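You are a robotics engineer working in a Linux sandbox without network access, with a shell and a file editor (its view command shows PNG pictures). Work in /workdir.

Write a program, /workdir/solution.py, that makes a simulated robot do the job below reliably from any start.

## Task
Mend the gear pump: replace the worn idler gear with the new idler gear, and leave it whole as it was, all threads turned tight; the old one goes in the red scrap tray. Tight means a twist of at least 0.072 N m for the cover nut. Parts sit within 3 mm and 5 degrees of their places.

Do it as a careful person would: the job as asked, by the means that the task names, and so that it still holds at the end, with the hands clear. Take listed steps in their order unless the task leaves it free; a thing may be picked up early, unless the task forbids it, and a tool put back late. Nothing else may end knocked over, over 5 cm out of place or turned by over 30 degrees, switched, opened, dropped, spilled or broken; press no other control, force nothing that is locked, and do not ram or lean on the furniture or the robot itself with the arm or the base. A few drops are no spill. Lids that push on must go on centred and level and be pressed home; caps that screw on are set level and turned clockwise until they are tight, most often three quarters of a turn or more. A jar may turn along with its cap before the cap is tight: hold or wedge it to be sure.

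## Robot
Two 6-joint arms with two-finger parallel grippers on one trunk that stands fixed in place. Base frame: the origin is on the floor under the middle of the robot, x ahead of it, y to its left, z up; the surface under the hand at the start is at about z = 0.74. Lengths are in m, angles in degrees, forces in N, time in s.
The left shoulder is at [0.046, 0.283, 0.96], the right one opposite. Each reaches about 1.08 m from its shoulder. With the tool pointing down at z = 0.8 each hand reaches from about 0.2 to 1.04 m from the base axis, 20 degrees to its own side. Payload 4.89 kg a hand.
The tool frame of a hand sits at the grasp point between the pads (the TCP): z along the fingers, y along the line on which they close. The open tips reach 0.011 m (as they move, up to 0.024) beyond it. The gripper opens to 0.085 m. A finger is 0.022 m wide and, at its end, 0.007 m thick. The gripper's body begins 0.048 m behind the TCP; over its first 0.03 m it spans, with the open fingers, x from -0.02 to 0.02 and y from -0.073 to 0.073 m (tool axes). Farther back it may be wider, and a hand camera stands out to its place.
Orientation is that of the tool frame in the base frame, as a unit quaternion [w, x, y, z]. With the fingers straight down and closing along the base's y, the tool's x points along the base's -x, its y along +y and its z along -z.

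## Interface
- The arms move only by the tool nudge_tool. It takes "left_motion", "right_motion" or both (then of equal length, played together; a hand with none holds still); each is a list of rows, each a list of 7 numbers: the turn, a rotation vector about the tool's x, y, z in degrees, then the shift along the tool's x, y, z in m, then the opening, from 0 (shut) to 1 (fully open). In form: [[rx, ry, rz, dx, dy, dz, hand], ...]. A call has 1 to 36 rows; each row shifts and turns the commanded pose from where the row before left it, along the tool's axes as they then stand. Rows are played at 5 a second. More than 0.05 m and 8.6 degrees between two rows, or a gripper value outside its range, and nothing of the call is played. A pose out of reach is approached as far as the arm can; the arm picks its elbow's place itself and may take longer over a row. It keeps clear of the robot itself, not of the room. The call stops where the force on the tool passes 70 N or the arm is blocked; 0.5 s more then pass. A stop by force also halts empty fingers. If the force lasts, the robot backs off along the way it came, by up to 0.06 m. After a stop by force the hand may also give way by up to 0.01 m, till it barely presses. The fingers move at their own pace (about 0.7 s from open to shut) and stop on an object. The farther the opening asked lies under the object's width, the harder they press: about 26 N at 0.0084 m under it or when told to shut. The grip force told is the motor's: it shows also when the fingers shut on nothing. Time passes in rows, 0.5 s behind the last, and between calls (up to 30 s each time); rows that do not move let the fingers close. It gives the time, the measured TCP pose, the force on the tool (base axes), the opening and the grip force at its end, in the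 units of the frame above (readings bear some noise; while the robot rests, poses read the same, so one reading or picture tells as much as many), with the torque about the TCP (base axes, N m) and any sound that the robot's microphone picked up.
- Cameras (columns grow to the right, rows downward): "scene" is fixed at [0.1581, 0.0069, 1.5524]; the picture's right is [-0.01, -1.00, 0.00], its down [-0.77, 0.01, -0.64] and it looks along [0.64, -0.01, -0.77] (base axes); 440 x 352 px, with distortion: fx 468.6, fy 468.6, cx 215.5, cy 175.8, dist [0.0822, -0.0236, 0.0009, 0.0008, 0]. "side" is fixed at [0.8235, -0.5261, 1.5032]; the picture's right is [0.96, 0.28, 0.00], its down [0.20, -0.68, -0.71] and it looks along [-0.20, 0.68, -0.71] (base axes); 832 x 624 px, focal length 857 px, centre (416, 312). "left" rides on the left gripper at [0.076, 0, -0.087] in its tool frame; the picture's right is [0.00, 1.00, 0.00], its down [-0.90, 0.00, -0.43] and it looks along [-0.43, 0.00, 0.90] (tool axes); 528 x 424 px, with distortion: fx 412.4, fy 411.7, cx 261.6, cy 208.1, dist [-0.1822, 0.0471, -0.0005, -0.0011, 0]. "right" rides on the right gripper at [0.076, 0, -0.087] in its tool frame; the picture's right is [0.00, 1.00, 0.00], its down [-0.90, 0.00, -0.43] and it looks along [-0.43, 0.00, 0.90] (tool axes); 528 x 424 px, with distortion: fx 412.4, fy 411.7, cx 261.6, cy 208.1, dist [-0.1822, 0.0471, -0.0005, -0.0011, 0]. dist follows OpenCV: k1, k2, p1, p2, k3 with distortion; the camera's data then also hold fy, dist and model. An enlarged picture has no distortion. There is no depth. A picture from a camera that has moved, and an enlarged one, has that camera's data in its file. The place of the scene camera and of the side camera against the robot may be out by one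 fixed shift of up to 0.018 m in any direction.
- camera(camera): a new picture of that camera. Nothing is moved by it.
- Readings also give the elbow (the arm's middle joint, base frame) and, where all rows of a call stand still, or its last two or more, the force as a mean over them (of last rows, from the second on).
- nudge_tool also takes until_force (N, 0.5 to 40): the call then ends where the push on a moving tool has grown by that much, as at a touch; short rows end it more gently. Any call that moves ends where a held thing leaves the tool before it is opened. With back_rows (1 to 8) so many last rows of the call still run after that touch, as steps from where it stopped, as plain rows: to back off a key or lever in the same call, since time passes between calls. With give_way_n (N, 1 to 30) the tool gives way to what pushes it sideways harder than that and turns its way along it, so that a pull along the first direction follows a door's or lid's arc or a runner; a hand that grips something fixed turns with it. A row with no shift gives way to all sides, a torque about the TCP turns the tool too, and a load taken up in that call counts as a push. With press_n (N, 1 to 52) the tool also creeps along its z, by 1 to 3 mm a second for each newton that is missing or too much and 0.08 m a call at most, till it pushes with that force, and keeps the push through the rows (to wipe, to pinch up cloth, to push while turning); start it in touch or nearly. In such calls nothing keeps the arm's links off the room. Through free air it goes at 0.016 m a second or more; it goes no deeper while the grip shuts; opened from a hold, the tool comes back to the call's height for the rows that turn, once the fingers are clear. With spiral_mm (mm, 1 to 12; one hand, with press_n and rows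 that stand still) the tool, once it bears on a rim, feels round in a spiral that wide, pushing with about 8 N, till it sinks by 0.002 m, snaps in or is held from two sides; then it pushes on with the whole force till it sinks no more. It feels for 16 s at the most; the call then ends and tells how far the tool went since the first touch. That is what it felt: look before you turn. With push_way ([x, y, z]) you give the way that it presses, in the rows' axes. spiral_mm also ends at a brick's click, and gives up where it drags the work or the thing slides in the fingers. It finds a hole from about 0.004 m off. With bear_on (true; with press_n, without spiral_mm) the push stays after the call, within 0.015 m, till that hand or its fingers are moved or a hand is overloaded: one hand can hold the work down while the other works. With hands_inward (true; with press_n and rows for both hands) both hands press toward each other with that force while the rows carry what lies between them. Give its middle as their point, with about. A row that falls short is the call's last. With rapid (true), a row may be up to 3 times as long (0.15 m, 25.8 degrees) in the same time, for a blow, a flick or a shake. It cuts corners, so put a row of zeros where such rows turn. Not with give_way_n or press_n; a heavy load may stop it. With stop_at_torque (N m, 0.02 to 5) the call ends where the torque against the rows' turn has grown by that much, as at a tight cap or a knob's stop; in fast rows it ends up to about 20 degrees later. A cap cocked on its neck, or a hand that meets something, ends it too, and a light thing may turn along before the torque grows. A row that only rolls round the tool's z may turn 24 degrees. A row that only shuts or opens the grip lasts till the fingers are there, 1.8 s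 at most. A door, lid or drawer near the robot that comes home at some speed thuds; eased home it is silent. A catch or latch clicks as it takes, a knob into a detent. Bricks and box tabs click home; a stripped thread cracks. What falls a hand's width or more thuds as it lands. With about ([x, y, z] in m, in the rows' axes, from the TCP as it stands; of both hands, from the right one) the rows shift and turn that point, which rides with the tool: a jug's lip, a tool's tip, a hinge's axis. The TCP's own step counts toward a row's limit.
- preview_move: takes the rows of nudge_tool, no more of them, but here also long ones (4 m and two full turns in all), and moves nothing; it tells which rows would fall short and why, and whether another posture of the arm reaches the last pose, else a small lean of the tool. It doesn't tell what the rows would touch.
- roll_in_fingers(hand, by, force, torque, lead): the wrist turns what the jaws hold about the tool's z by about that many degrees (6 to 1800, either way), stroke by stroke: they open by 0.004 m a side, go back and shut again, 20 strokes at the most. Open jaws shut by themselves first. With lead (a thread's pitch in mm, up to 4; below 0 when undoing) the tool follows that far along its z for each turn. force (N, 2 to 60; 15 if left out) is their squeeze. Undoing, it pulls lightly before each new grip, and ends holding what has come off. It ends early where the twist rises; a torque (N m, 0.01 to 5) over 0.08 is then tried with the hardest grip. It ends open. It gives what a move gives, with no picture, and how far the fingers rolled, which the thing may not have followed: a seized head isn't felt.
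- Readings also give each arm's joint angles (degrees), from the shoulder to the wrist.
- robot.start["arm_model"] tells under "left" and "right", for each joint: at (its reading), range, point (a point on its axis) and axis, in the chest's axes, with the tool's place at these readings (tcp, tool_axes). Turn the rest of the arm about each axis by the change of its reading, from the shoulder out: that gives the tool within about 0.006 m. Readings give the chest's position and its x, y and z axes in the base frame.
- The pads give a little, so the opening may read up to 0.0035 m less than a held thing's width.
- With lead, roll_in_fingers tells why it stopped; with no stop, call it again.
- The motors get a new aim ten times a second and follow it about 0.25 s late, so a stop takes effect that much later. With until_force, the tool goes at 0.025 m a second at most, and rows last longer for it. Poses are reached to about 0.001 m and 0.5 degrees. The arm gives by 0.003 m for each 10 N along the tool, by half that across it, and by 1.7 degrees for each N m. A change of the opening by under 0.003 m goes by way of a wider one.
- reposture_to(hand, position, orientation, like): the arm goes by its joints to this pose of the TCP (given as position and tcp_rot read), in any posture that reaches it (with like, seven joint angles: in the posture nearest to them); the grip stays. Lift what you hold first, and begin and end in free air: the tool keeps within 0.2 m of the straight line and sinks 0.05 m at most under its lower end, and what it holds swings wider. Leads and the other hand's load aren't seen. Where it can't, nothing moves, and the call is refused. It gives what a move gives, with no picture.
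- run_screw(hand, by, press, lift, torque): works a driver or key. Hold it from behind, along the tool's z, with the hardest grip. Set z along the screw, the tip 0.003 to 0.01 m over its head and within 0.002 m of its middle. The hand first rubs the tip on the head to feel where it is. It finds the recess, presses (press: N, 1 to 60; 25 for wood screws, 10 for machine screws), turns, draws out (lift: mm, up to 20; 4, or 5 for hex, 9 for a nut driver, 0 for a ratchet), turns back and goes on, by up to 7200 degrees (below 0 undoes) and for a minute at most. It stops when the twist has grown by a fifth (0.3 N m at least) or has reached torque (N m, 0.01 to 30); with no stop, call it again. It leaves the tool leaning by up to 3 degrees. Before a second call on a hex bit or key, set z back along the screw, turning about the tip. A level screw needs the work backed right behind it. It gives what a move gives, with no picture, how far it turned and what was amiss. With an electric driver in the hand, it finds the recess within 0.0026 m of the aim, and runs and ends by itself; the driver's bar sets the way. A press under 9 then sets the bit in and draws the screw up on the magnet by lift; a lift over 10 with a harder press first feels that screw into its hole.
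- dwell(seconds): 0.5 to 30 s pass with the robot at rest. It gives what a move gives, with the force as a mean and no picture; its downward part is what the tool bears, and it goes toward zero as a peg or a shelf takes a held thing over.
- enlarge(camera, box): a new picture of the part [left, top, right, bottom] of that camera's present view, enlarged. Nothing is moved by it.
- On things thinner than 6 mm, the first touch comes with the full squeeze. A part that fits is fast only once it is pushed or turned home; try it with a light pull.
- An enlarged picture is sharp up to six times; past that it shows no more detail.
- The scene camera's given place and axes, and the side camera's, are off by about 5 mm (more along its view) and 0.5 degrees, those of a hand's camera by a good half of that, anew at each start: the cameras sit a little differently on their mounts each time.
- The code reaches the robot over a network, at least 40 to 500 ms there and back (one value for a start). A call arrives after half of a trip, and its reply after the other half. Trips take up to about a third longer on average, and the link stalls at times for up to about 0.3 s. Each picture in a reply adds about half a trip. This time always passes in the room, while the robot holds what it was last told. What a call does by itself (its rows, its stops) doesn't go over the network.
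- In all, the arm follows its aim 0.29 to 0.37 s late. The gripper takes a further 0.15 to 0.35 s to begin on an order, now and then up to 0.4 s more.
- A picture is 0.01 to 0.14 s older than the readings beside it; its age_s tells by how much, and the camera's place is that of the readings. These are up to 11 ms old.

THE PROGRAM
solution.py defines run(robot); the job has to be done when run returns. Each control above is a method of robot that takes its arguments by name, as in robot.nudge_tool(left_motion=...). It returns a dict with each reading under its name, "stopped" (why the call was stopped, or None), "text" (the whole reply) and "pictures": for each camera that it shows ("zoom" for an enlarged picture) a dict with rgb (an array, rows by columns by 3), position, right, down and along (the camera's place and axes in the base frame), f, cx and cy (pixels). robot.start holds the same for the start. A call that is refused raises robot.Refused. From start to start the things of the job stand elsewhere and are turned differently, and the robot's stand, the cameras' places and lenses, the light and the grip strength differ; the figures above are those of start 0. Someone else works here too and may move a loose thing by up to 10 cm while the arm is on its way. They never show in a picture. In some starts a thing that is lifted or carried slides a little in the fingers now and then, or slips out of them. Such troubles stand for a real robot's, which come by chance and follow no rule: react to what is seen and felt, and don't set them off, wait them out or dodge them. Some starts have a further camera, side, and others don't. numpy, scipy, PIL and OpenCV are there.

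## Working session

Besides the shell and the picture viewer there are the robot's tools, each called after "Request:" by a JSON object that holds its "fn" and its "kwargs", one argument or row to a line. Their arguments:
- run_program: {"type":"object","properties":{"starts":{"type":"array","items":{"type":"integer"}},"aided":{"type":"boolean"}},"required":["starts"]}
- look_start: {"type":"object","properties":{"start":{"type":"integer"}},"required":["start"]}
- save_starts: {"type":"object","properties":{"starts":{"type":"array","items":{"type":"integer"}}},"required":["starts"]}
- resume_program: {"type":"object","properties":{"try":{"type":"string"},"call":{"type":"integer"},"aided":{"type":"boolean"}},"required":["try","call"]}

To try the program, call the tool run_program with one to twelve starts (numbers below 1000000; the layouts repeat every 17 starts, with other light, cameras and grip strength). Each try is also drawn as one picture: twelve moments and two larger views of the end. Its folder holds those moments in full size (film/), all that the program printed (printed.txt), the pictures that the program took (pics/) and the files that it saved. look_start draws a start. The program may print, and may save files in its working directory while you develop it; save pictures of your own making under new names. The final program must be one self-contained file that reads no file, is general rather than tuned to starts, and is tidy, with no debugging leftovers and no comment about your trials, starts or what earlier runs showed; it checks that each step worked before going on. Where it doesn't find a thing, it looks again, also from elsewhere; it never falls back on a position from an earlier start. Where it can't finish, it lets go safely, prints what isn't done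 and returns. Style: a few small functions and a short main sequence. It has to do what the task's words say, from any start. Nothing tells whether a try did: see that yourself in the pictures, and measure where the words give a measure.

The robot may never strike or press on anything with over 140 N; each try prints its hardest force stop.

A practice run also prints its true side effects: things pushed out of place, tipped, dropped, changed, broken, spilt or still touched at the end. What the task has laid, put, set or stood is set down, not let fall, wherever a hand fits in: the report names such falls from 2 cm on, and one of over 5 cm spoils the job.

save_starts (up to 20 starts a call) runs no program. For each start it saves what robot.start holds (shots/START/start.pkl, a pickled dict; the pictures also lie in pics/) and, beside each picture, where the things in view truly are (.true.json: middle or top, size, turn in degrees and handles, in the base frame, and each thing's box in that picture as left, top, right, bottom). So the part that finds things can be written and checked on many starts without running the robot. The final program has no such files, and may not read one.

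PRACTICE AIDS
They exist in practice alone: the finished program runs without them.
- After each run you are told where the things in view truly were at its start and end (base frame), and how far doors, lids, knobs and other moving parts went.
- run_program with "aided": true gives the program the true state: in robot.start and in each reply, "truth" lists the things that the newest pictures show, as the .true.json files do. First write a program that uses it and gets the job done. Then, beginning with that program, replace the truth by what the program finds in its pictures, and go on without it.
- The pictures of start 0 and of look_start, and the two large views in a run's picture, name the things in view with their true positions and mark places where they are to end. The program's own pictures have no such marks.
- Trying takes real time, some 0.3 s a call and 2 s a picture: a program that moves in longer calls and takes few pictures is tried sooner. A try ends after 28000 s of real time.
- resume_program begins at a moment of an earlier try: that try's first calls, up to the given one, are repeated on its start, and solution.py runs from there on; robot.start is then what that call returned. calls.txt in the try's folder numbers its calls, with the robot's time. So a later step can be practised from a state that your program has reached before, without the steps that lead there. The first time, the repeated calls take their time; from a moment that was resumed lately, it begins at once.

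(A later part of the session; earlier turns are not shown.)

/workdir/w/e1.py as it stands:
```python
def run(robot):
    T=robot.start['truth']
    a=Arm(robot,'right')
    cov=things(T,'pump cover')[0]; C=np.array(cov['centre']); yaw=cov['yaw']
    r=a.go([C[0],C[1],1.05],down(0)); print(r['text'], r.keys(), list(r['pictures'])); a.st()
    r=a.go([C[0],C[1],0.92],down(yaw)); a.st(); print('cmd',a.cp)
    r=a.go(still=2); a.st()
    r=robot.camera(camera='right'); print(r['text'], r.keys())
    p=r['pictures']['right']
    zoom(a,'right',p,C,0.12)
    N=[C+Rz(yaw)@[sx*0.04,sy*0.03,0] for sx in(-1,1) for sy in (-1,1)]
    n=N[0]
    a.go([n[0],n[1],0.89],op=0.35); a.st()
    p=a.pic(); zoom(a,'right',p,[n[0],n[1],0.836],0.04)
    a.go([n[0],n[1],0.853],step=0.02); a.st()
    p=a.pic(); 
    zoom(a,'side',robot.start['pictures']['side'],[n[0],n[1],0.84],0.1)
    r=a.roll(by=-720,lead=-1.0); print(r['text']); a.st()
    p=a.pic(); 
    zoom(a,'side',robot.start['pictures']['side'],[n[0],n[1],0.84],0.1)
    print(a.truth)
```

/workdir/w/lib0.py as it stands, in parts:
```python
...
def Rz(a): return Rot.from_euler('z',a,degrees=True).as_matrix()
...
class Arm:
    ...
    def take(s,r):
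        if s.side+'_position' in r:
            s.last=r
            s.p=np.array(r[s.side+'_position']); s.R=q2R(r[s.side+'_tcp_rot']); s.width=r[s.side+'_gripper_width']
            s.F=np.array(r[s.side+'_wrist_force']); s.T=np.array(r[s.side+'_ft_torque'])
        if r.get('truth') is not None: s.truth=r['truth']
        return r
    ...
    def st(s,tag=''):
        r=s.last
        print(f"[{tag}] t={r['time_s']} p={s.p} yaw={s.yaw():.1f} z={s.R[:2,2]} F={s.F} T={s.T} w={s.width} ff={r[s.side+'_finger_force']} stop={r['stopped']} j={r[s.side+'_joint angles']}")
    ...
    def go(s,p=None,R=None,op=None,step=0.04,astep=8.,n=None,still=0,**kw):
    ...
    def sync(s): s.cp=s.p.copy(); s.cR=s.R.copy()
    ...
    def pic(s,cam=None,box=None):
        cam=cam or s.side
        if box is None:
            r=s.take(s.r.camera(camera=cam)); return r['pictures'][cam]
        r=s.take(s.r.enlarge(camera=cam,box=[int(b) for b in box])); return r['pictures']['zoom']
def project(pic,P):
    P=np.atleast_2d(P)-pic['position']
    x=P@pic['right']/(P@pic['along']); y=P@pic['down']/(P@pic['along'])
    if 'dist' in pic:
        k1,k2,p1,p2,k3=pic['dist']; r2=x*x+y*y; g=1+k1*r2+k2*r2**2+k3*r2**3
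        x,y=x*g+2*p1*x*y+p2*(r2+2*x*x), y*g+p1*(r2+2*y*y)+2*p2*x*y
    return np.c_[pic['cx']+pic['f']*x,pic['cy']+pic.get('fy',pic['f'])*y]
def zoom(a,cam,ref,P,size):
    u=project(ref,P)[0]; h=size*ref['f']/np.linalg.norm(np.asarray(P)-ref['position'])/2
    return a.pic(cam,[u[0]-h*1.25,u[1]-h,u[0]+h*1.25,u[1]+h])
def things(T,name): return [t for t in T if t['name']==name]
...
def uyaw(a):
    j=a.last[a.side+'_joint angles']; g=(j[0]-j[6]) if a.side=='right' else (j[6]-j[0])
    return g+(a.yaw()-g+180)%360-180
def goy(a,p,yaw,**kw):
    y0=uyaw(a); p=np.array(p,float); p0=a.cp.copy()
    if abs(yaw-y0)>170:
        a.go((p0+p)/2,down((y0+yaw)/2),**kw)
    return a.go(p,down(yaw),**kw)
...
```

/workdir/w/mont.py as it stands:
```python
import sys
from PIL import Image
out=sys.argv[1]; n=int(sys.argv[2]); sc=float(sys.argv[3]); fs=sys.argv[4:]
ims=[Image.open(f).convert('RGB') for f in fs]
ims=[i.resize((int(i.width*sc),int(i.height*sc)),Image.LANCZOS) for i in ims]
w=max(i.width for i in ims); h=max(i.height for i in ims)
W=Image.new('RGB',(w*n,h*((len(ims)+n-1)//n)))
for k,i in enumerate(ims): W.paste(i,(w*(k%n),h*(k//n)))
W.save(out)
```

```bash
cd /workdir; d=$(ls -d runs/* | tail -1); cut -c1-330 $d/printed.txt; tail -3 $d/calls.txt;  python3 w/mont.py w/m.png 4 0.8 $(ls $d/pics/*.png | tail -n 14)
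```

```text
[lifted] t=177.9 p=[0.6811 0.0019 0.9059] yaw=173.7 z=[-0.0083 -0.0056] F=[ 0.4 -0.6 -0.3] T=[-0.04  0.01 -0.02] w=0.0148 ff=32.7 stop=None j=[23.9, 40.1, 0.0, 70.2, 109.6, 90.1, -149.8]
[] t=182.3 p=[ 0.6301 -0.0633  0.9101] yaw=45.3 z=[-0.0029 -0.0034] F=[ 0.  -0.8 -0.2] T=[0.03 0.   0.  ] w=0.0148 ff=32.8 stop=None j=[20.6, 29.7, 0.0, 87.1, 116.5, 90.1, -24.7]
[] t=185.2 p=[ 0.6295 -0.0625  0.7795] yaw=45.3 z=[-0.0037 -0.0015] F=[ 0.2 -0.4 -0.4] T=[-0.02  0.   -0.04] w=0.0148 ff=32.6 stop=None j=[20.6, 39.7, 0.0, 92.9, 132.4, 90.0, -24.6]
[down] t=187.7 p=[ 0.6304 -0.0633  0.7686] yaw=45.3 z=[-0.0037 -0.0015] F=[-0.3  0.7  0.3] T=[ 0.04  0.03 -0.02] w=0.0148 ff=33.1 stop=stopped in row 9 (right hand): the force on the tool changed by as much as was asked; the commanded pose now lies on the row's line, as far along as the tool got j=[20.5, 40.7, 0.0, 93.0, 133.5, 
    ["right joints allow a turn about the tool's z of: [200.0, -150.0]", "stopped in row 9 (right hand): the force on the tool changed by as much as was asked; the commanded pose now lies on the row's line, as far along as the tool got"]
[{'name': 'cover nut', 'centre': [0.63, -0.063, 0.75], 'size': [0.016, 0.016, 0.02], 'yaw': 46.0, 'tilt': 0, 'foot_top_z': [0.74, 0.76]}, {'name': 'cover nut', 'centre': [0.723, 0.044, 0.836], 'size': [0.016, 0.016, 0.02], 'yaw': -45.0, 'tilt': 0, 'foot_top_z': [0.826, 0.846]}, {'name': 'cover nut', 'centre': [0.737, -0.055, 0.8
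[fine] t=199.3 p=[0.7234 0.0434 0.8533] yaw=-44.7 z=[-0.0014  0.0071] F=[ 0.5  0.1 -0.3] T=[0.01 0.   0.01] w=0.03 ff=0.0 stop=None j=[25.3, 50.7, 0.0, 59.2, 110.0, 89.6, 69.9]
   err [ 0.8711 -0.3975  0.3   ]
    ['fingers rolled: -940.0', 'strokes: 6']
[] t=268.0 p=[0.7234 0.044  0.8563] yaw=174.6 z=[-0.0106 -0.0135] F=[-0.4 -0.8  0.5] T=[-0.03 -0.01 -0.01] w=0.0228 ff=0.1 stop=None j=[25.6, 51.2, 0.0, 57.7, 108.1, 90.4, -149.0]
    ['fingers rolled: -720.0', 'strokes: 5']
[] t=330.4 p=[0.7229 0.0441 0.8596] yaw=174.0 z=[-0.0048 -0.0158] F=[ 0.1  0.  -0.4] T=[-0.01 -0.03  0.  ] w=0.0228 ff=0.1 stop=None j=[25.7, 50.9, 0.0, 57.8, 108.0, 90.6, -148.4]
    ['fingers rolled: -360.0', 'strokes: 3', 'stopped: it has come off its thread and is still held']
[] t=362.6 p=[0.7229 0.0443 0.8656] yaw=174.2 z=[-0.0089 -0.0176] F=[-0.6  0.6 -0.7] T=[-0.04  0.01 -0.01] w=0.0146 ff=32.6 stop=it has come off its thread and is still held j=[25.7, 50.8, 0.0, 56.9, 106.8, 90.7, -148.4]
[lifted] t=364.5 p=[0.7222 0.0454 0.9061] yaw=174.2 z=[-0.0089 -0.0176] F=[ 0.5  0.3 -0.6] T=[-0.01 -0.01  0.02] w=0.0146 ff=33.3 stop=None j=[25.8, 49.0, 0.0, 54.1, 102.2, 90.7, -148.3]
[] t=368.9 p=[ 0.6587 -0.0902  0.9101] yaw=44.8 z=[-0.0015  0.0037] F=[0.  0.4 0.3] T=[0.01 0.04 0.01] w=0.0146 ff=32.9 stop=None j=[17.5, 30.9, 0.0, 85.2, 116.1, 89.8, -27.3]
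[] t=371.5 p=[ 0.6594 -0.091   0.7798] yaw=44.8 z=[-0.0015  0.0037] F=[-0.4  0.6  0.2] T=[ 0.02  0.   -0.01] w=0.0146 ff=32.8 stop=None j=[17.4, 40.7, 0.0, 90.9, 131.6, 89.8, -27.4]
[down] t=374.2 p=[ 0.6595 -0.0904  0.7682] yaw=44.8 z=[-0.0015  0.0037] F=[0.8 0.8 0.5] T=[-0.01  0.01  0.01] w=0.0146 ff=32.2 stop=stopped in row 9 (right hand): the force on the tool changed by as much as was asked; the commanded pose now lies on the row's line, as far along as the tool got j=[17.4, 41.8, 0.0, 91.1, 132.9, 89.
    ["right joints allow a turn about the tool's z of: [200.0, -140.0]", "stopped in row 9 (right hand): the force on the tool changed by as much as was asked; the commanded pose now lies on the row's line, as far along as the tool got"]
[{'name': 'cover nut', 'centre': [0.63, -0.063, 0.75], 'size': [0.016, 0.016, 0.02], 'yaw': 46.0, 'tilt': 0, 'foot_top_z': [0.74, 0.76]}, {'name': 'cover nut', 'centre': [0.659, -0.091, 0.75], 'size': [0.016, 0.016, 0.02], 'yaw': 43.0, 'tilt': 0, 'foot_top_z': [0.74, 0.76]}, {'name': 'cover nut', 'centre': [0.737, -0.055, 0.836]
[fine] t=385.8 p=[ 0.736  -0.0553  0.8525] yaw=-45.4 z=[-0.0023 -0.0055] F=[0.1 0.3 0. ] T=[-0.01 -0.01 -0.02] w=0.0301 ff=0.0 stop=None j=[18.4, 45.2, 0.0, 69.6, 114.5, 90.2, 63.8]
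   err [-0.6711 -0.1025 -0.5   ]
    ['fingers rolled: -930.0', 'strokes: 6']
[] t=455.2 p=[ 0.7372 -0.055   0.8567] yaw=164.6 z=[ 0.0043 -0.0127] F=[ 0.   0.3 -0.1] T=[-0.01 -0.01  0.  ] w=0.0227 ff=0.1 stop=None j=[18.5, 45.1, 0.0, 69.2, 114.3, 90.8, -146.0]
    ['fingers rolled: -730.0', 'strokes: 5']
[] t=518.6 p=[ 0.7365 -0.0549  0.8597] yaw=174.8 z=[ 0.0077 -0.0064] F=[-0.2 -0.5 -0.1] T=[0.   0.04 0.  ] w=0.0227 ff=0.0 stop=None j=[18.5, 44.6, 0.0, 69.7, 114.7, 90.4, -156.4]
    ['fingers rolled: -350.0', 'strokes: 3', 'stopped: it has come off its thread and is still held']
[] t=550.9 p=[ 0.7367 -0.055   0.866 ] yaw=164.7 z=[ 0.0094 -0.0053] F=[ 0.6 -0.2  0.4] T=[-0.01  0.01 -0.01] w=0.0147 ff=33.3 stop=it has come off its thread and is still held j=[18.4, 44.2, 0.0, 69.5, 114.1, 90.4, -146.3]
[lifted] t=552.8 p=[ 0.7366 -0.0547  0.9058] yaw=164.7 z=[ 0.0094 -0.0053] F=[-0.4  0.3  0.1] T=[ 0.04  0.02 -0.01] w=0.0147 ff=32.8 stop=None j=[18.5, 42.1, 0.0, 67.0, 109.6, 90.4, -146.3]
[] t=556.7 p=[ 0.6873 -0.1188  0.91  ] yaw=45.1 z=[0.0018 0.0008] F=[0.  0.2 0.2] T=[0.01 0.   0.  ] w=0.0145 ff=32.6 stop=None j=[14.5, 32.4, 0.0, 82.8, 115.3, 90.0, -30.5]
[] t=559.3 p=[ 0.6877 -0.119   0.7809] yaw=45.2 z=[0.0037 0.0015] F=[0.1 1.2 0.3] T=[ 0.   -0.02  0.  ] w=0.0145 ff=32.5 stop=None j=[14.5, 41.9, 0.0, 88.5, 130.6, 90.0, -30.7]
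[down] t=562.0 p=[ 0.6878 -0.1189  0.768 ] yaw=45.2 z=[0.0018 0.0008] F=[0.2 0.3 0.5] T=[-0.02 -0.01  0.01] w=0.0145 ff=33.4 stop=stopped in row 9 (right hand): the force on the tool changed by as much as was asked; the commanded pose now lies on the row's line, as far along as the tool got j=[14.5, 43.1, 0.0, 88.7, 131.9, 90.0,
    ["right joints allow a turn about the tool's z of: [200.0, -140.0]", "stopped in row 9 (right hand): the force on the tool changed by as much as was asked; the commanded pose now lies on the row's line, as far along as the tool got"]
[{'name': 'cover nut', 'centre': [0.63, -0.063, 0.75], 'size': [0.016, 0.016, 0.02], 'yaw': 46.0, 'tilt': 0, 'foot_top_z': [0.74, 0.76]}, {'name': 'cover nut', 'centre': [0.659, -0.091, 0.75], 'size': [0.016, 0.016, 0.02], 'yaw': 43.0, 'tilt': 0, 'foot_top_z': [0.74, 0.76]}, {'name': 'cover nut', 'centre': [0.688, -0.119, 0.75],
[fine] t=573.5 p=[ 0.7788 -0.0134  0.8531] yaw=-45.3 z=[ 0.0022 -0.0052] F=[ 0.2  0.2 -0.3] T=[-0.01  0.   -0.01] w=0.0293 ff=0.0 stop=None j=[20.2, 53.4, 0.0, 54.2, 107.6, 90.3, 65.5]
   err [-0.2975 -0.6289  0.1   ]
    ['fingers rolled: -940.0', 'strokes: 6']
[] t=642.7 p=[ 0.7789 -0.0128  0.8563] yaw=174.5 z=[-0.0114  0.0126] F=[ 0.9 -0.4  0.1] T=[-0.02 -0.02  0.01] w=0.023 ff=0.1 stop=None j=[19.9, 53.4, 0.0, 53.6, 106.6, 89.2, -154.6]
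    ['fingers rolled: -900.0', 'strokes: 6']
[] t=719.2 p=[ 0.7793 -0.0128  0.8597] yaw=175.0 z=[-0.0121 -0.0015] F=[ 0.3 -0.5  0. ] T=[ 0.02  0.01 -0.02] w=0.023 ff=0.1 stop=None j=[20.2, 53.6, 0.0, 52.6, 105.4, 89.9, -154.8]
    ['fingers rolled: -180.0', 'strokes: 2', 'stopped: it has come off its thread and is still held']
[] t=736.9 p=[ 0.7796 -0.0127  0.8649] yaw=174.8 z=[-0.0103 -0.0055] F=[ 0.2 -0.2 -0.3] T=[-0.01  0.    0.03] w=0.0146 ff=33.1 stop=it has come off its thread and is still held j=[20.2, 53.3, 0.0, 52.4, 105.1, 90.0, -154.7]
[lifted] t=738.9 p=[ 0.7788 -0.0136  0.905 ] yaw=174.8 z=[-0.0103 -0.0055] F=[-0.1 -0.3  0.6] T=[-0.03 -0.01 -0.02] w=0.0146 ff=32.6 stop=None j=[20.2, 51.6, 0.0, 49.6, 100.6, 90.0, -154.7]
[] t=743.2 p=[ 0.7155 -0.1481  0.9095] yaw=45.3 z=[0.0011 0.0026] F=[-0.3  0.6 -0.5] T=[ 0.   -0.01 -0.02] w=0.013 ff=33.0 stop=None j=[11.6, 34.1, 0.0, 80.0, 114.3, 89.8, -33.7]
[] t=745.8 p=[ 0.7157 -0.1469  0.7799] yaw=45.4 z=[0.0029 0.0034] F=[-0.3 -0.9  0.4] T=[-0.01  0.03  0.05] w=0.013 ff=32.7 stop=None j=[11.7, 43.5, 0.0, 85.6, 129.2, 89.8, -33.7]
[down] t=748.3 p=[ 0.7162 -0.1471  0.7696] yaw=45.4 z=[0.0029 0.0034] F=[-1.3  0.4  0.1] T=[ 0.04 -0.01  0.03] w=0.013 ff=32.7 stop=stopped in row 8 (right hand): the force on the tool changed by as much as was asked; the commanded pose now lies on the row's line, as far along as the tool got j=[11.7, 44.4, 0.0, 85.7, 130.3, 89.
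    ["right joints allow a turn about the tool's z of: [200.0, -140.0]", "stopped in row 8 (right hand): the force on the tool changed by as much as was asked; the commanded pose now lies on the row's line, as far along as the tool got"]
[{'name': 'cover nut', 'centre': [0.63, -0.063, 0.75], 'size': [0.016, 0.016, 0.02], 'yaw': 46.0, 'tilt': 0, 'foot_top_z': [0.74, 0.76]}, {'name': 'cover nut', 'centre': [0.659, -0.091, 0.75], 'size': [0.016, 0.016, 0.02], 'yaw': 43.0, 'tilt': 0, 'foot_top_z': [0.74, 0.76]}, {'name': 'cover nut', 'centre': [0.688, -0.119, 0.75],
73 755.8 s nudge_tool
74 756.2 s camera
75 756.7 s enlarge
```

View /workdir/w/m.png

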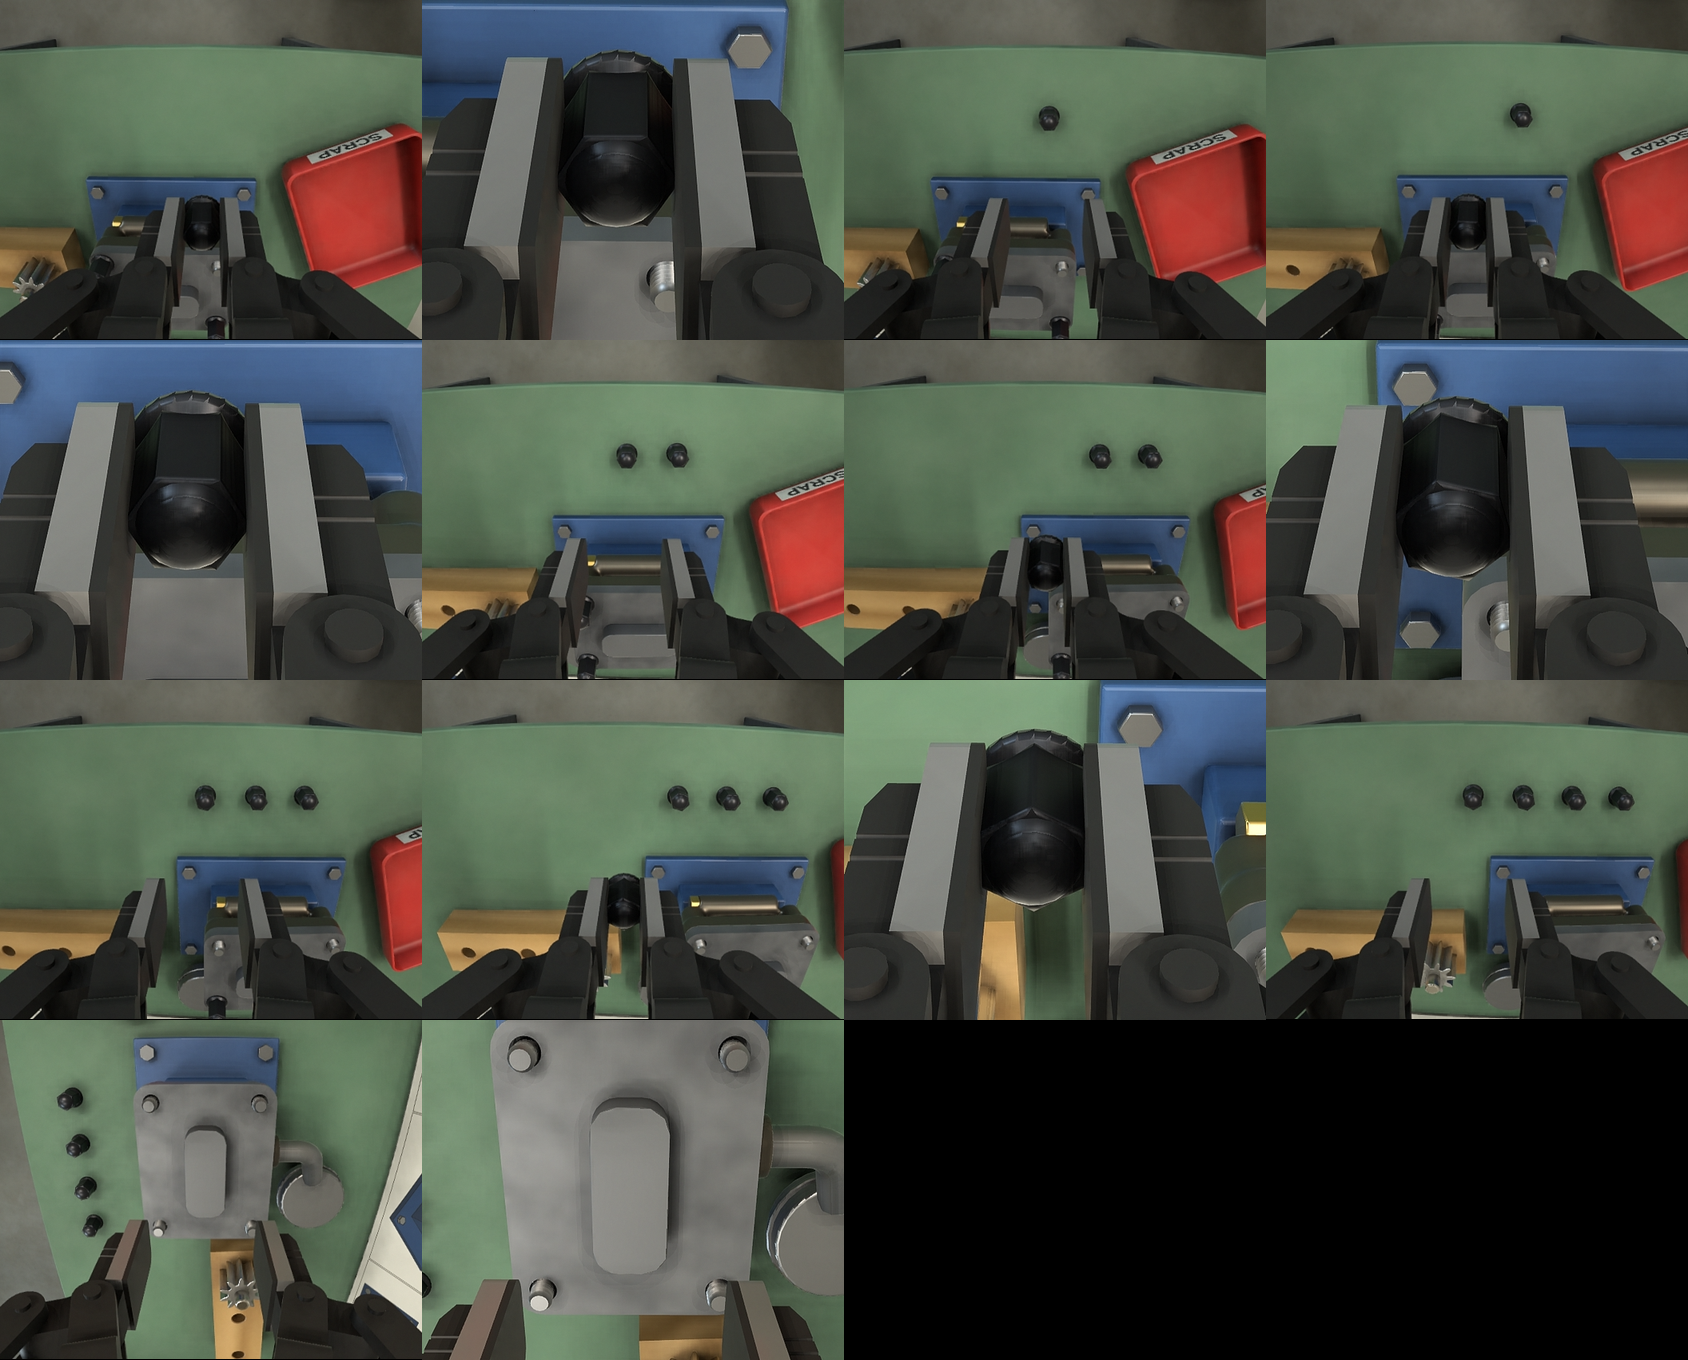

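```bash
cd /workdir; ls runs w; ls -la --time-style=full-iso runs/005_start1 | head; ls -la --time-style=full-iso runs/004_start1 runs/003_start1 | grep -E "solution|calls"; sed -n 14,30p runs/005_start1/calls.txt
```

```text
runs:
002_start1
003_start1
004_start1
005_start1

w:
e1.py
e2.py
e3.py
lib0.py
m.png
mont.py
scenes.png
total 1224
drwxr-xr-x 4 agent agent    4096 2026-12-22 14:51:35.989318044 +0000 .
drwxr-xr-x 6 agent agent    4096 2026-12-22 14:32:05.401281851 +0000 ..
-rw-r--r-- 1 agent agent    1605 1970-01-01 00:00:00.000000000 +0000 calls.txt
drwxr-xr-x 2 agent agent    4096 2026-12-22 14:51:35.969318043 +0000 film
-rw-r--r-- 1 agent agent 1212076 1970-01-01 00:00:00.000000000 +0000 film.png
drwxr-xr-x 2 agent agent    4096 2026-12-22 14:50:57.572708503 +0000 pics
-rw-r--r-- 1 agent agent    9701 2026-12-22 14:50:53.233316722 +0000 printed.txt
-rw-r--r-- 1 agent agent    4925 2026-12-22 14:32:05.406985707 +0000 solution.py
-rw-r--r-- 1 agent agent    254 1970-01-01 00:00:00.000000000 +0000 calls.txt
-rw-r--r-- 1 agent agent   4130 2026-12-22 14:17:09.335966657 +0000 solution.py
-rw-r--r-- 1 agent agent     327 1970-01-01 00:00:00.000000000 +0000 calls.txt
-rw-r--r-- 1 agent agent    3593 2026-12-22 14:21:13.325466886 +0000 solution.py
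14 143.7 s camera
15 176.0 s roll_in_fingers
16 177.9 s nudge_tool
17 182.3 s nudge_tool
18 182.8 s camera
19 183.2 s enlarge
20 185.2 s nudge_tool
21 187.7 s nudge_tool
22 189.7 s nudge_tool
23 191.4 s nudge_tool
24 191.8 s camera
25 195.2 s nudge_tool
26 196.6 s nudge_tool
27 197.9 s nudge_tool
28 199.3 s nudge_tool
29 268.0 s roll_in_fingers
30 330.4 s roll_in_fingers
```

```bash
cd /workdir; cat > w/maps.py <<'EOF'
exec(open('w/lib0.py').read())
import json,glob
from PIL import Image
def truth(i):
    T={}
    for f in glob.glob(f'shots/{i}/pics/*.true.json'):
        for t in json.load(open(f))['things']: T[(t['name'],tuple(t.get('centre',t.get('top'))))]=t
    return list(T.values())
if __name__=='__main__':
  ims=[]
  for i in range(17):
    s=pickle.load(open(f'shots/{i}/start.pkl','rb')); T=truth(i)
    c=things(T,'pump cover')[0]; C=np.array(c['centre']); C[2]=0.74; R=Rz(c['yaw'])
    xs=np.arange(-0.45,0.55,0.003); ys=np.arange(0.5,-0.3,-0.003)
    X,Y=np.meshgrid(xs,ys); P=C+np.c_[X.ravel(),Y.ravel(),0*X.ravel()]@R.T
    out=np.zeros(X.shape+(3,),np.uint8); green=np.zeros(X.shape,bool)
    for k in ['scene','side']:
        p=s['pictures'][k]; u=project(p,P).astype(np.float32).reshape(X.shape+(2,))
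        im=cv2.remap(p['rgb'],u[...,0],u[...,1],cv2.INTER_LINEAR)
        f=im.astype(float); g=(f[...,1]>1.15*f[...,0])&(f[...,1]>1.05*f[...,2])
        m=(out.sum(2)==0)|(g&~green); out[m]=im[m]; green|=g
    cv2.putText(out,str(i),(5,20),0,0.7,(255,255,0),2)
    cv2.circle(out,(150,167),3,(255,0,255),-1)
    ims.append(out)
    print(i,[ (n[:6],((np.array(t['centre'])-C)@R)[:2].round(3).tolist(),t['yaw']-c['yaw']) for n in ['new idler gear','red scrap tray','leaflet'] for t in things(T,n)], 'base',((-C)@R)[:2].round(2))
  ims.append(ims[0]*0)
  Image.fromarray(np.vstack([np.hstack(ims[k*6:k*6+6]) for k in range(3)])).save('w/m.png')
EOF
python3 w/maps.py
```

```text
0 [('new id', [0.133, 0.065], 16.0), ('red sc', [-0.18, 0.037], -27.0), ('leafle', [0.024, 0.303], -2.0)] base [-0.52 -0.46]
1 [('new id', [0.122, 0.03], 2.0), ('red sc', [-0.176, -0.022], 21.0), ('leafle', [0.081, 0.261], -3.0)] base [-0.52 -0.51]
2 [('new id', [0.023, 0.149], -10.0), ('red sc', [-0.157, -0.011], -4.0), ('leafle', [0.035, 0.304], 4.0)] base [-0.62 -0.36]
3 [('new id', [0.145, 0.112], -25.0), ('red sc', [-0.161, -0.031], 27.0), ('leafle', [-0.037, 0.269], 3.0)] base [-0.57 -0.41]
4 [('new id', [0.182, 0.063], -6.0), ('red sc', [-0.158, 0.055], -12.0)] base [-0.52 -0.46]
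5 [('new id', [0.173, -0.044], 4.0), ('red sc', [-0.202, 0.004], -13.0), ('leafle', [0.087, 0.234], 5.0)] base [-0.57 -0.51]
6 [('new id', [0.115, -0.103], 10.0), ('red sc', [-0.204, 0.062], -12.0)] base [-0.52 -0.36]
7 [('new id', [0.156, -0.119], 3.0), ('red sc', [-0.171, -0.024], -14.0), ('leafle', [0.144, 0.225], 0.0)] base [-0.52 -0.41]
8 [('new id', [0.13, -0.049], -19.0), ('red sc', [-0.202, -0.023], 0.0)] base [-0.52 -0.56]
9 [('new id', [0.156, 0.136], -25.0), ('red sc', [-0.18, 0.057], 13.0), ('leafle', [-0.053, 0.313], -2.0)] base [-0.57 -0.36]
10 [('new id', [0.186, 0.136], -27.0), ('red sc', [-0.166, 0.08], 9.0), ('leafle', [-0.018, 0.306], -2.0)] base [-0.52 -0.46]
11 [('new id', [0.146, -0.048], 23.0), ('red sc', [-0.198, -0.047], 6.0), ('leafle', [0.129, 0.278], 11.0)] base [-0.62 -0.51]
12 [('new id', [0.192, 0.065], 23.0), ('red sc', [-0.17, 0.02], 6.0), ('leafle', [0.104, 0.312], -3.0)] base [-0.62 -0.36]
13 [('new id', [0.165, 0.03], -5.0), ('red sc', [-0.209, 0.007], -8.0), ('leafle', [-0.017, 0.306], -5.0)] base [-0.62 -0.46]
14 [('new id', [0.148, 0.06], -6.0), ('red sc', [-0.166, -0.013], 0.0), ('leafle', [-0.034, 0.252], -9.0)] base [-0.62 -0.41]
15 [('new id', [0.193, -0.01], -17.0), ('red sc', [-0.172, 0.0], -9.0), ('leafle', [0.021, 0.234], -3.0)] base [-0.57 -0.41]
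16 [('new id', [0.151, 0.038], -33.0), ('red sc', [-0.185, -0.013], 17.0)] base [-0.52 -0.46]
```

View /workdir/w/m.png

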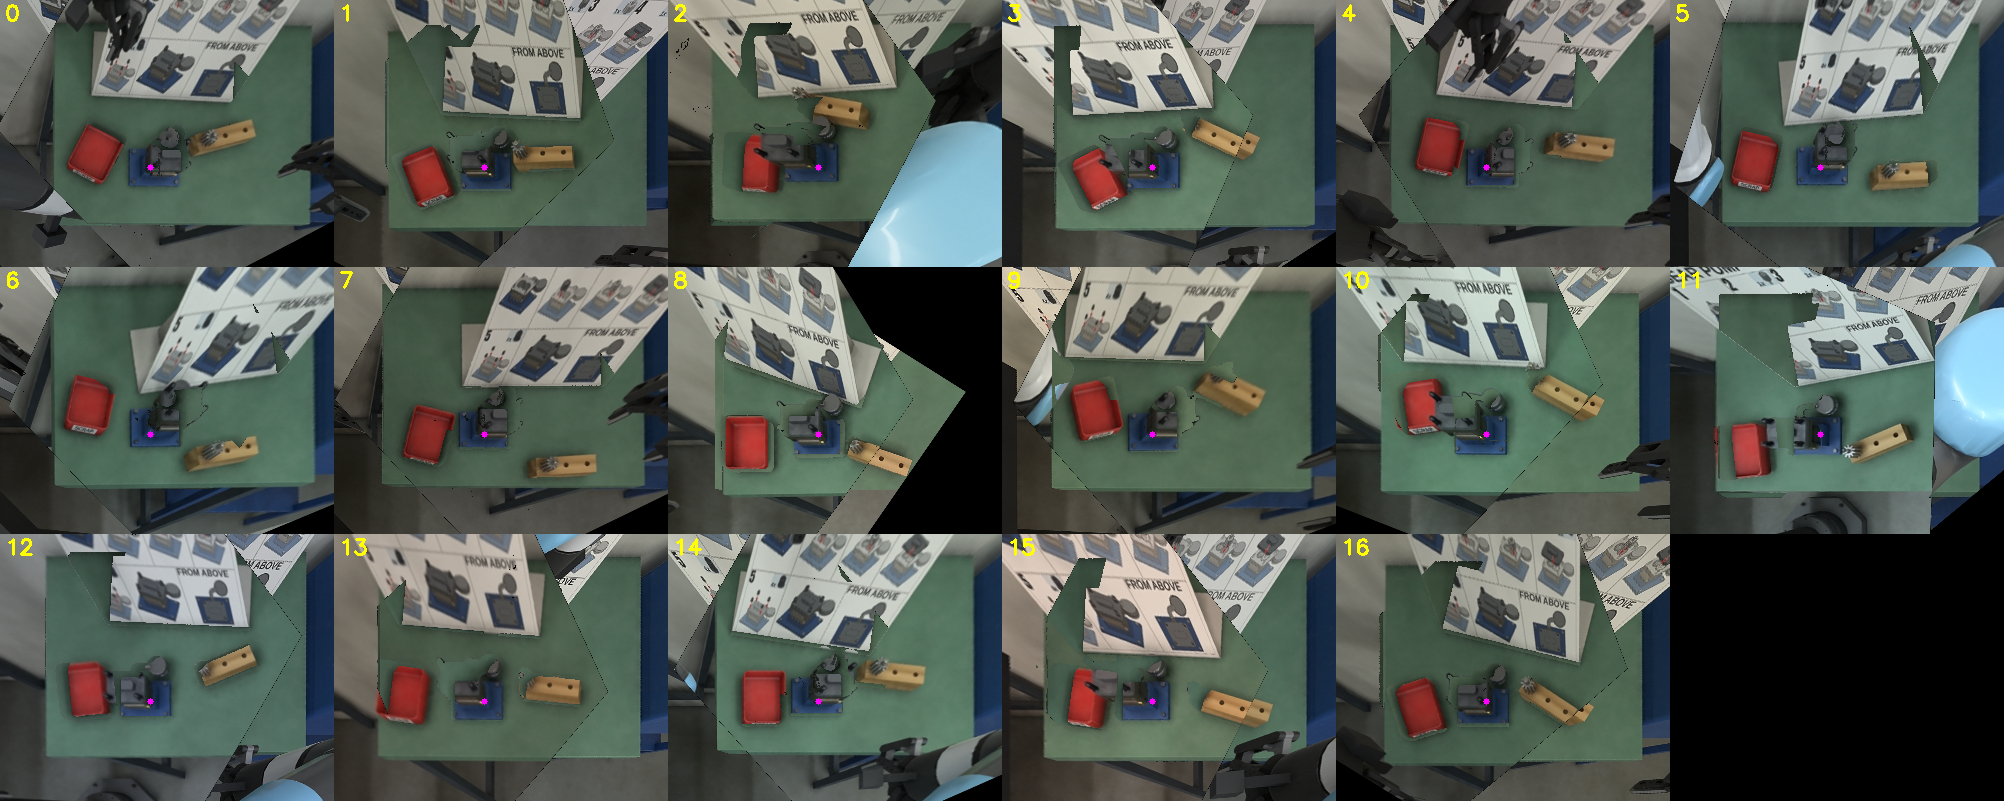

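```bash
cd /workdir; cat >> w/lib0.py <<'EOF'
def brief(a,tag=''):
    r=a.last; m=r.get(a.side+'_mean force')
    print(f"[{tag}] t={r['time_s']} p={a.p} yaw={uyaw(a):.1f} z={(a.R[:2,2]*1000).round(0)} F={m or a.F} Tz={a.T[2]} w={a.width} ff={r[a.side+'_finger_force']} {(r['stopped'] or '')[:70]}", r.get('sound',''))
Arm.st=brief
def raw(a,rows,**kw):
    r=a.take(a.r.nudge_tool(**{a.side+'_motion':[[float(v) for v in x] for x in rows]},**kw))
    if r['stopped'] or 'press_n' in kw: a.sync()
    else:
        for x in rows:
            a.cp=a.cp+a.cR@np.array(x[3:6]); a.cR=a.cR@Rot.from_rotvec(x[:3],degrees=True).as_matrix()
    a.open=rows[-1][6]
    return r
def turn(by,lead,op,n=None):
    n=n or int(np.ceil(abs(by)/24)); return [[0,0,by/n,0,0,lead*by/360/n,op]]*n
def grip(op): return [[0,0,0,0,0,0,op]]
def dz(d,op): return [[0,0,0,0,0,d,op]]
def unscrew(a):
    for k in range(10):
        rows=(dz(0.002,0)+grip(0.27)+turn(300,0,0.27) if k else [])+grip(0)+turn(-300,0.00125,0)+dz(-0.002,0)+grip(0)*2
        r=raw(a,rows); a.st(f'stroke{k}')
        if r['stopped'] or abs(r[a.side+'_mean force'][2])<2.0: break
EOF
cat > w/e4.py <<'EOF'
def run(robot):
    a=Arm(robot,'left'); T=robot.start['truth']
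    cov=things(T,'pump cover')[0]; C=np.array(cov['centre']); C[2]=0; yaw=cov['yaw']
    P=lambda x,y,z: C+Rz(yaw)@[x,y,z]
    park=[P(-0.10+0.035*i,-0.125,0) for i in range(4)]
    N=[P(sx*0.04,sy*0.03,0) for sx in(-1,1) for sy in (-1,1)]
    for y in (0,90,180):
        goy(a,P(0,0,0.93),yaw+y-90); a.st(); p=a.pic()
    y0=-150+yaw
    for i in range(4):
        goy(a,N[i]+[0,0,0.89],y0,op=0.3,astep=8.5)
        a.go(N[i]+[0,0,0.853],step=0.02); a.st('at')
        unscrew(a)
        a.go(a.cp+[0,0,0.04],step=0.02); a.st('lifted')
        goy(a,park[i]+[0,0,0.90],yaw+90)
        a.go(park[i]+[0,0,0.772]); a.st()
        r=a.go(park[i]+[0,0,0.76],step=0.002,until_force=3); a.st('down')
        a.go(op=0.3); a.go(a.cp+[0,0,0.13])
    goy(a,P(0,0,0.90),yaw,op=0.45); p=a.pic()
    a.go(P(0,0,0.852),step=0.02); a.st(); a.go(op=0); a.st('cover')
    a.go(P(0,0,0.88),step=0.005,until_force=15,still=2); a.st('cover up'); p=a.pic()
    a.go(P(0,0,0.91)); a.go(P(0.10,-0.11,0.91)); a.go(P(0.10,-0.11,0.785)); a.st()
    r=a.go(P(0.10,-0.11,0.76),step=0.002,until_force=5); a.st('down')
    a.go(op=0.45); a.go(a.cp+[0,0,0.13]); a.pic()
    for y in (0,90):
        goy(a,P(0,0,0.90),yaw+y,op=1); a.st(); p=a.pic(); zoom(a,a.side,p,P(0,0,0.818),0.07)
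    goy(a,P(0.06,0,0.90),yaw); a.st(); p=a.pic(); zoom(a,a.side,p,P(0,0,0.818),0.07)
    zoom(a,'side',robot.start['pictures']['side'],P(0,0,0.818),0.12)
    print(a.truth)
EOF
cat w/lib0.py w/e4.py > solution.py
```

```text
(no output)
```

Request:
{"fn": "run_program", "kwargs": {
  "starts": [2],
  "aided": true
}}

```text
start 2: the program crashed; ended at 316 s after 89 calls; force stops 0; side effects: none; picture: runs/006_start2/film.png
truly, at the start (base frame, m): new idler gear middle [0.643, 0.511, 0.79], turned -10.0 degrees; pump cover middle [0.62, 0.362, 0.827], turned 0.0 degrees; cover nut middle [0.58, 0.332, 0.836], turned 0.0 degrees; cover nut middle [0.58, 0.392, 0.836], turned 0.0 degrees; cover nut middle [0.66, 0.332, 0.836], turned 0.0 degrees; cover nut middle [0.66, 0.392, 0.836], turned 0.0 degrees; scrap top [0.463, 0.351, 0.744], turned -4.0 degrees; red scrap tray middle [0.463, 0.351, 0.755], turned -4.0 degrees; leaflet middle [0.655, 0.666, 0.873], turned 4.0 degrees; gear block middle [0.702, 0.5, 0.758], turned -10.0 degrees
truly, at the end (base frame, m): new idler gear middle [0.643, 0.511, 0.79], turned -10.0 degrees; pump cover middle [0.62, 0.362, 0.827], turned 0.0 degrees; cover nut middle [0.52, 0.237, 0.75], turned -120.0 degrees; cover nut middle [0.556, 0.237, 0.75], turned -120.0 degrees; cover nut middle [0.66, 0.332, 0.84], turned 121.0 degrees; cover nut middle [0.625, 0.238, 0.75], turned -120.0 degrees; scrap top [0.463, 0.351, 0.744], turned -4.0 degrees; gear block middle [0.702, 0.5, 0.758], turned -10.0 degrees; red scrap tray middle [0.463, 0.351, 0.755], turned -4.0 degrees; leaflet middle [0.655, 0.666, 0.873], turned 4.0 degrees
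.3912 0.8645] yaw=150.0 z=[ 1. -2.] F=[-0.15, -0.19, 0.05] Tz=0.01 w=0.0128 ff=28.2  
[lifted] t=276.1 p=[0.6606 0.3913 0.904 ] yaw=150.0 z=[-1. -2.] F=[ 0.1 -0.6  0.1] Tz=0.01 w=0.0128 ff=28.1  
[] t=280.2 p=[0.6247 0.2366 0.7732] yaw=90.1 z=[ 0. -3.] F=[-0.3  0.5  0. ] Tz=0.0 w=0.0128 ff=28.6  
[down] t=282.2 p=[0.6254 0.2372 0.7692] yaw=90.1 z=[ 0. -3.] F=[-0.7 -0.5  0.4] Tz=0.0 w=0.0128 ff=27.8 stopped in row 6 (left hand): the force on the tool changed by as much 
[] t=290.8 p=[0.6205 0.3619 0.8523] yaw=-0.3 z=[0. 0.] F=[ 0.2 -0.4  0.6] Tz=0.0 w=0.0386 ff=0.0  
[cover] t=292.2 p=[0.62   0.3614 0.8523] yaw=-0.3 z=[0. 2.] F=[-0.34, 0.08, 0.27] Tz=-0.04 w=0.0228 ff=28.2  
[cover up] t=293.8 p=[0.6205 0.3615 0.8582] yaw=-0.2 z=[-4.  4.] F=[ 1.  -0.2 -2.9] Tz=0.02 w=0.0231 ff=27.8 stopped in row 5 (left hand): the force on the tool changed by as much 
[] t=298.9 p=[0.7216 0.2512 0.786 ] yaw=-0.2 z=[6. 6.] F=[ 0.7  0.4 -0.6] Tz=-0.01 w=0.0001 ff=20.3  
[down] t=302.3 p=[0.721  0.2517 0.764 ] yaw=-0.2 z=[6. 6.] F=[0.3 0.  0.3] Tz=-0.01 w=0.0001 ff=20.7 stopped in row 13 (left hand): the force on the tool changed by as muc 
[] t=308.1 p=[0.6178 0.3626 0.9009] yaw=0.2 z=[ 2. -2.] F=[ 0.7 -0.1 -0.2] Tz=-0.01 w=0.0851 ff=0.1  
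[] t=311.8 p=[0.6196 0.362  0.8991] yaw=90.2 z=[ 0. -0.] F=[ 0.8 -0.3 -1. ] Tz=-0.01 w=0.0851 ff=0.0  
[] t=315.5 p=[0.679  0.3622 0.8989] yaw=0.1 z=[-2. -2.] F=[-0.4  0.2 -0.1] Tz=0.06 w=0.0851 ff=0.1  
Traceback (most recent call last):
  File "solution.py", line 123, in run
    goy(a,P(0.06,0,0.90),yaw); a.st(); p=a.pic(); zoom(a,a.side,p,P(0,0,0.818),0.07)
                                                  ~~~~^^^^^^^^^^^^^^^^^^^^^^^^^^^^^^
  File "solution.py", line 58, in zoom
    return a.pic(cam,[u[0]-h*1.25,u[1]-h,u[0]+h*1.25,u[1]+h])
           ~~~~~^^^^^^^^^^^^^^^^^^^^^^^^^^^^^^^^^^^^^^^^^^^^^
  File "solution.py", line 48, in pic
    r=s.take(s.r.enlarge(camera=cam,box=[int(b) for b in box])); return r['pictures']['zoom']
             ~~~~~~~~~~~^^^^^^^^^^^^^^^^^^^^^^^^^^^^^^^^^^^^^^
Refused: -22 is not a number from 0 to 424
```

```bash
cd /workdir; d=$(ls -d runs/* | tail -1); echo $d; cut -c1-200 $d/printed.txt | head -n 32; tail -3 $d/calls.txt;  python3 w/mont.py w/m.png 4 0.8 $(ls $d/pics/*.png | tail -n +5)
```

```text
runs/006_start2
[] t=3.3 p=[0.6202 0.3608 0.9281] yaw=-89.9 z=[3. 0.] F=[ 0.2 -0.4 -0.3] Tz=-0.02 w=0.0854 ff=0.0  
[] t=6.8 p=[0.6197 0.3625 0.9304] yaw=0.0 z=[0. 2.] F=[ 0.6  0.3 -0.5] Tz=0.02 w=0.0854 ff=0.2  
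[] t=10.3 p=[0.6199 0.3614 0.9302] yaw=90.1 z=[-3. -0.] F=[ 0.1 -0.1  1.1] Tz=-0.02 w=0.0854 ff=0.0  
[at] t=19.4 p=[0.5792 0.3316 0.8542] yaw=-150.0 z=[-2. -1.] F=[ 0.7  0.4 -0.6] Tz=-0.02 w=0.0254 ff=0.0  
[stroke0] t=24.0 p=[0.5795 0.3325 0.8552] yaw=150.1 z=[-4.  1.] F=[-2.45, 1.36, -4.63] Tz=-0.01 w=0.013 ff=28.2  
[stroke1] t=32.6 p=[0.5797 0.3322 0.8567] yaw=150.1 z=[-3.  3.] F=[0.24, -0.73, -5.62] Tz=0.03 w=0.013 ff=27.9  
[stroke2] t=41.0 p=[0.58   0.332  0.8576] yaw=150.5 z=[-2.  1.] F=[2.62, 2.63, -4.97] Tz=-0.02 w=0.013 ff=28.0  
[stroke3] t=49.7 p=[0.5798 0.3318 0.8583] yaw=150.0 z=[-1.  2.] F=[0.64, -0.35, -7.88] Tz=0.0 w=0.013 ff=27.5  
[stroke4] t=58.3 p=[0.5799 0.332  0.8602] yaw=149.9 z=[-2.  1.] F=[0.11, -0.31, -5.68] Tz=0.03 w=0.013 ff=27.6  
[stroke5] t=66.7 p=[0.58   0.3319 0.8616] yaw=150.0 z=[-4.  1.] F=[0.72, -0.38, -4.88] Tz=0.01 w=0.013 ff=27.1  
[stroke6] t=75.3 p=[0.5793 0.3322 0.8655] yaw=150.1 z=[-1.  2.] F=[-0.09, -0.05, -0.56] Tz=0.0 w=0.013 ff=27.7  
[lifted] t=76.8 p=[0.5801 0.3315 0.9056] yaw=150.1 z=[-1.  2.] F=[ 0.  -0.7  0. ] Tz=0.01 w=0.013 ff=27.6  
[] t=80.8 p=[0.5188 0.2379 0.7748] yaw=90.2 z=[-1. -1.] F=[ 0.   0.  -0.5] Tz=0.0 w=0.013 ff=27.7  
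[down] t=82.6 p=[0.5201 0.2369 0.7695] yaw=90.2 z=[-1. -1.] F=[-0.3 -0.8 -0.1] Tz=0.0 w=0.013 ff=27.5 stopped in row 5 (left hand): the force on the tool changed by as much 
[at] t=94.7 p=[0.5799 0.3916 0.8547] yaw=-150.2 z=[ 1. -2.] F=[-1.8  1.2  2.3] Tz=-0.02 w=0.025 ff=0.0  
[stroke0] t=99.3 p=[0.5798 0.3919 0.855 ] yaw=149.7 z=[-2. -1.] F=[0.38, -0.28, -5.1] Tz=0.04 w=0.0127 ff=27.7  
[stroke1] t=107.8 p=[0.5801 0.392  0.856 ] yaw=150.3 z=[1. 2.] F=[2.49, 2.67, -2.6] Tz=-0.02 w=0.0127 ff=27.5  
[stroke2] t=116.2 p=[0.5801 0.3918 0.8576] yaw=149.7 z=[ 0. -0.] F=[0.55, 0.28, -5.52] Tz=0.03 w=0.0127 ff=27.6  
[stroke3] t=124.8 p=[0.5801 0.3918 0.8587] yaw=149.7 z=[-1. -2.] F=[0.31, 0.25, -5.8] Tz=-0.05 w=0.0127 ff=27.8  
[stroke4] t=133.2 p=[0.58  0.392 0.86 ] yaw=150.0 z=[-2.  1.] F=[0.12, -0.15, -5.87] Tz=0.01 w=0.0127 ff=27.8  
[stroke5] t=141.6 p=[0.5803 0.3917 0.8609] yaw=149.7 z=[-2. -1.] F=[0.78, -0.01, -5.43] Tz=-0.01 w=0.0127 ff=27.4  
[stroke6] t=150.3 p=[0.5801 0.3918 0.8645] yaw=149.9 z=[3. 3.] F=[0.03, 0.04, -0.11] Tz=0.02 w=0.0127 ff=27.6  
[lifted] t=151.7 p=[0.5799 0.3918 0.9048] yaw=149.8 z=[3. 3.] F=[-0.2  0.3 -1.4] Tz=0.04 w=0.0127 ff=28.1  
[] t=155.8 p=[0.5546 0.2367 0.7737] yaw=89.8 z=[-0. -3.] F=[ 0.3  0.  -0.5] Tz=0.02 w=0.0127 ff=27.9  
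[down] t=157.4 p=[0.5552 0.2376 0.7694] yaw=89.8 z=[-0. -3.] F=[-0.6  0.6  1.2] Tz=-0.03 w=0.0127 ff=27.5 stopped in row 5 (left hand): the force on the tool changed by as much 
[at] t=169.3 p=[0.6604 0.3306 0.8548] yaw=-149.6 z=[-1.  4.] F=[-2.1 -0.3  4.1] Tz=0.01 w=0.0255 ff=0.6  
[stroke0] t=173.9 p=[0.6595 0.3322 0.8551] yaw=150.1 z=[-1.  4.] F=[-2.08, 1.28, -3.56] Tz=-0.03 w=0.0128 ff=27.5  
[stroke1] t=182.2 p=[0.6601 0.332  0.8559] yaw=150.1 z=[-1.  2.] F=[0.27, -0.19, -4.93] Tz=0.01 w=0.0128 ff=27.6  
[stroke2] t=190.6 p=[0.6599 0.3318 0.8578] yaw=150.5 z=[-2.  7.] F=[-2.02, 1.32, -4.24] Tz=0.0 w=0.0128 ff=27.6  
[stroke3] t=199.0 p=[0.6594 0.3322 0.8587] yaw=150.6 z=[1. 4.] F=[-0.67, 3.16, -0.91] Tz=0.02 w=0.0128 ff=28.0  
[lifted] t=200.6 p=[0.6601 0.3311 0.8976] yaw=150.3 z=[11.  3.] F=[-1.   0.5 -0.3] Tz=-0.02 w=0.0 ff=20.1 stopped in row 3 (left hand): the held thing left the tool; the comman 
[] t=204.6 p=[0.5895 0.2369 0.7712] yaw=90.2 z=[6. 3.] F=[ 0.4  0.5 -0.2] Tz=0.01 w=0.0 ff=19.8  
86 312.2 s enlarge
87 315.5 s nudge_tool
88 315.6 s camera
```

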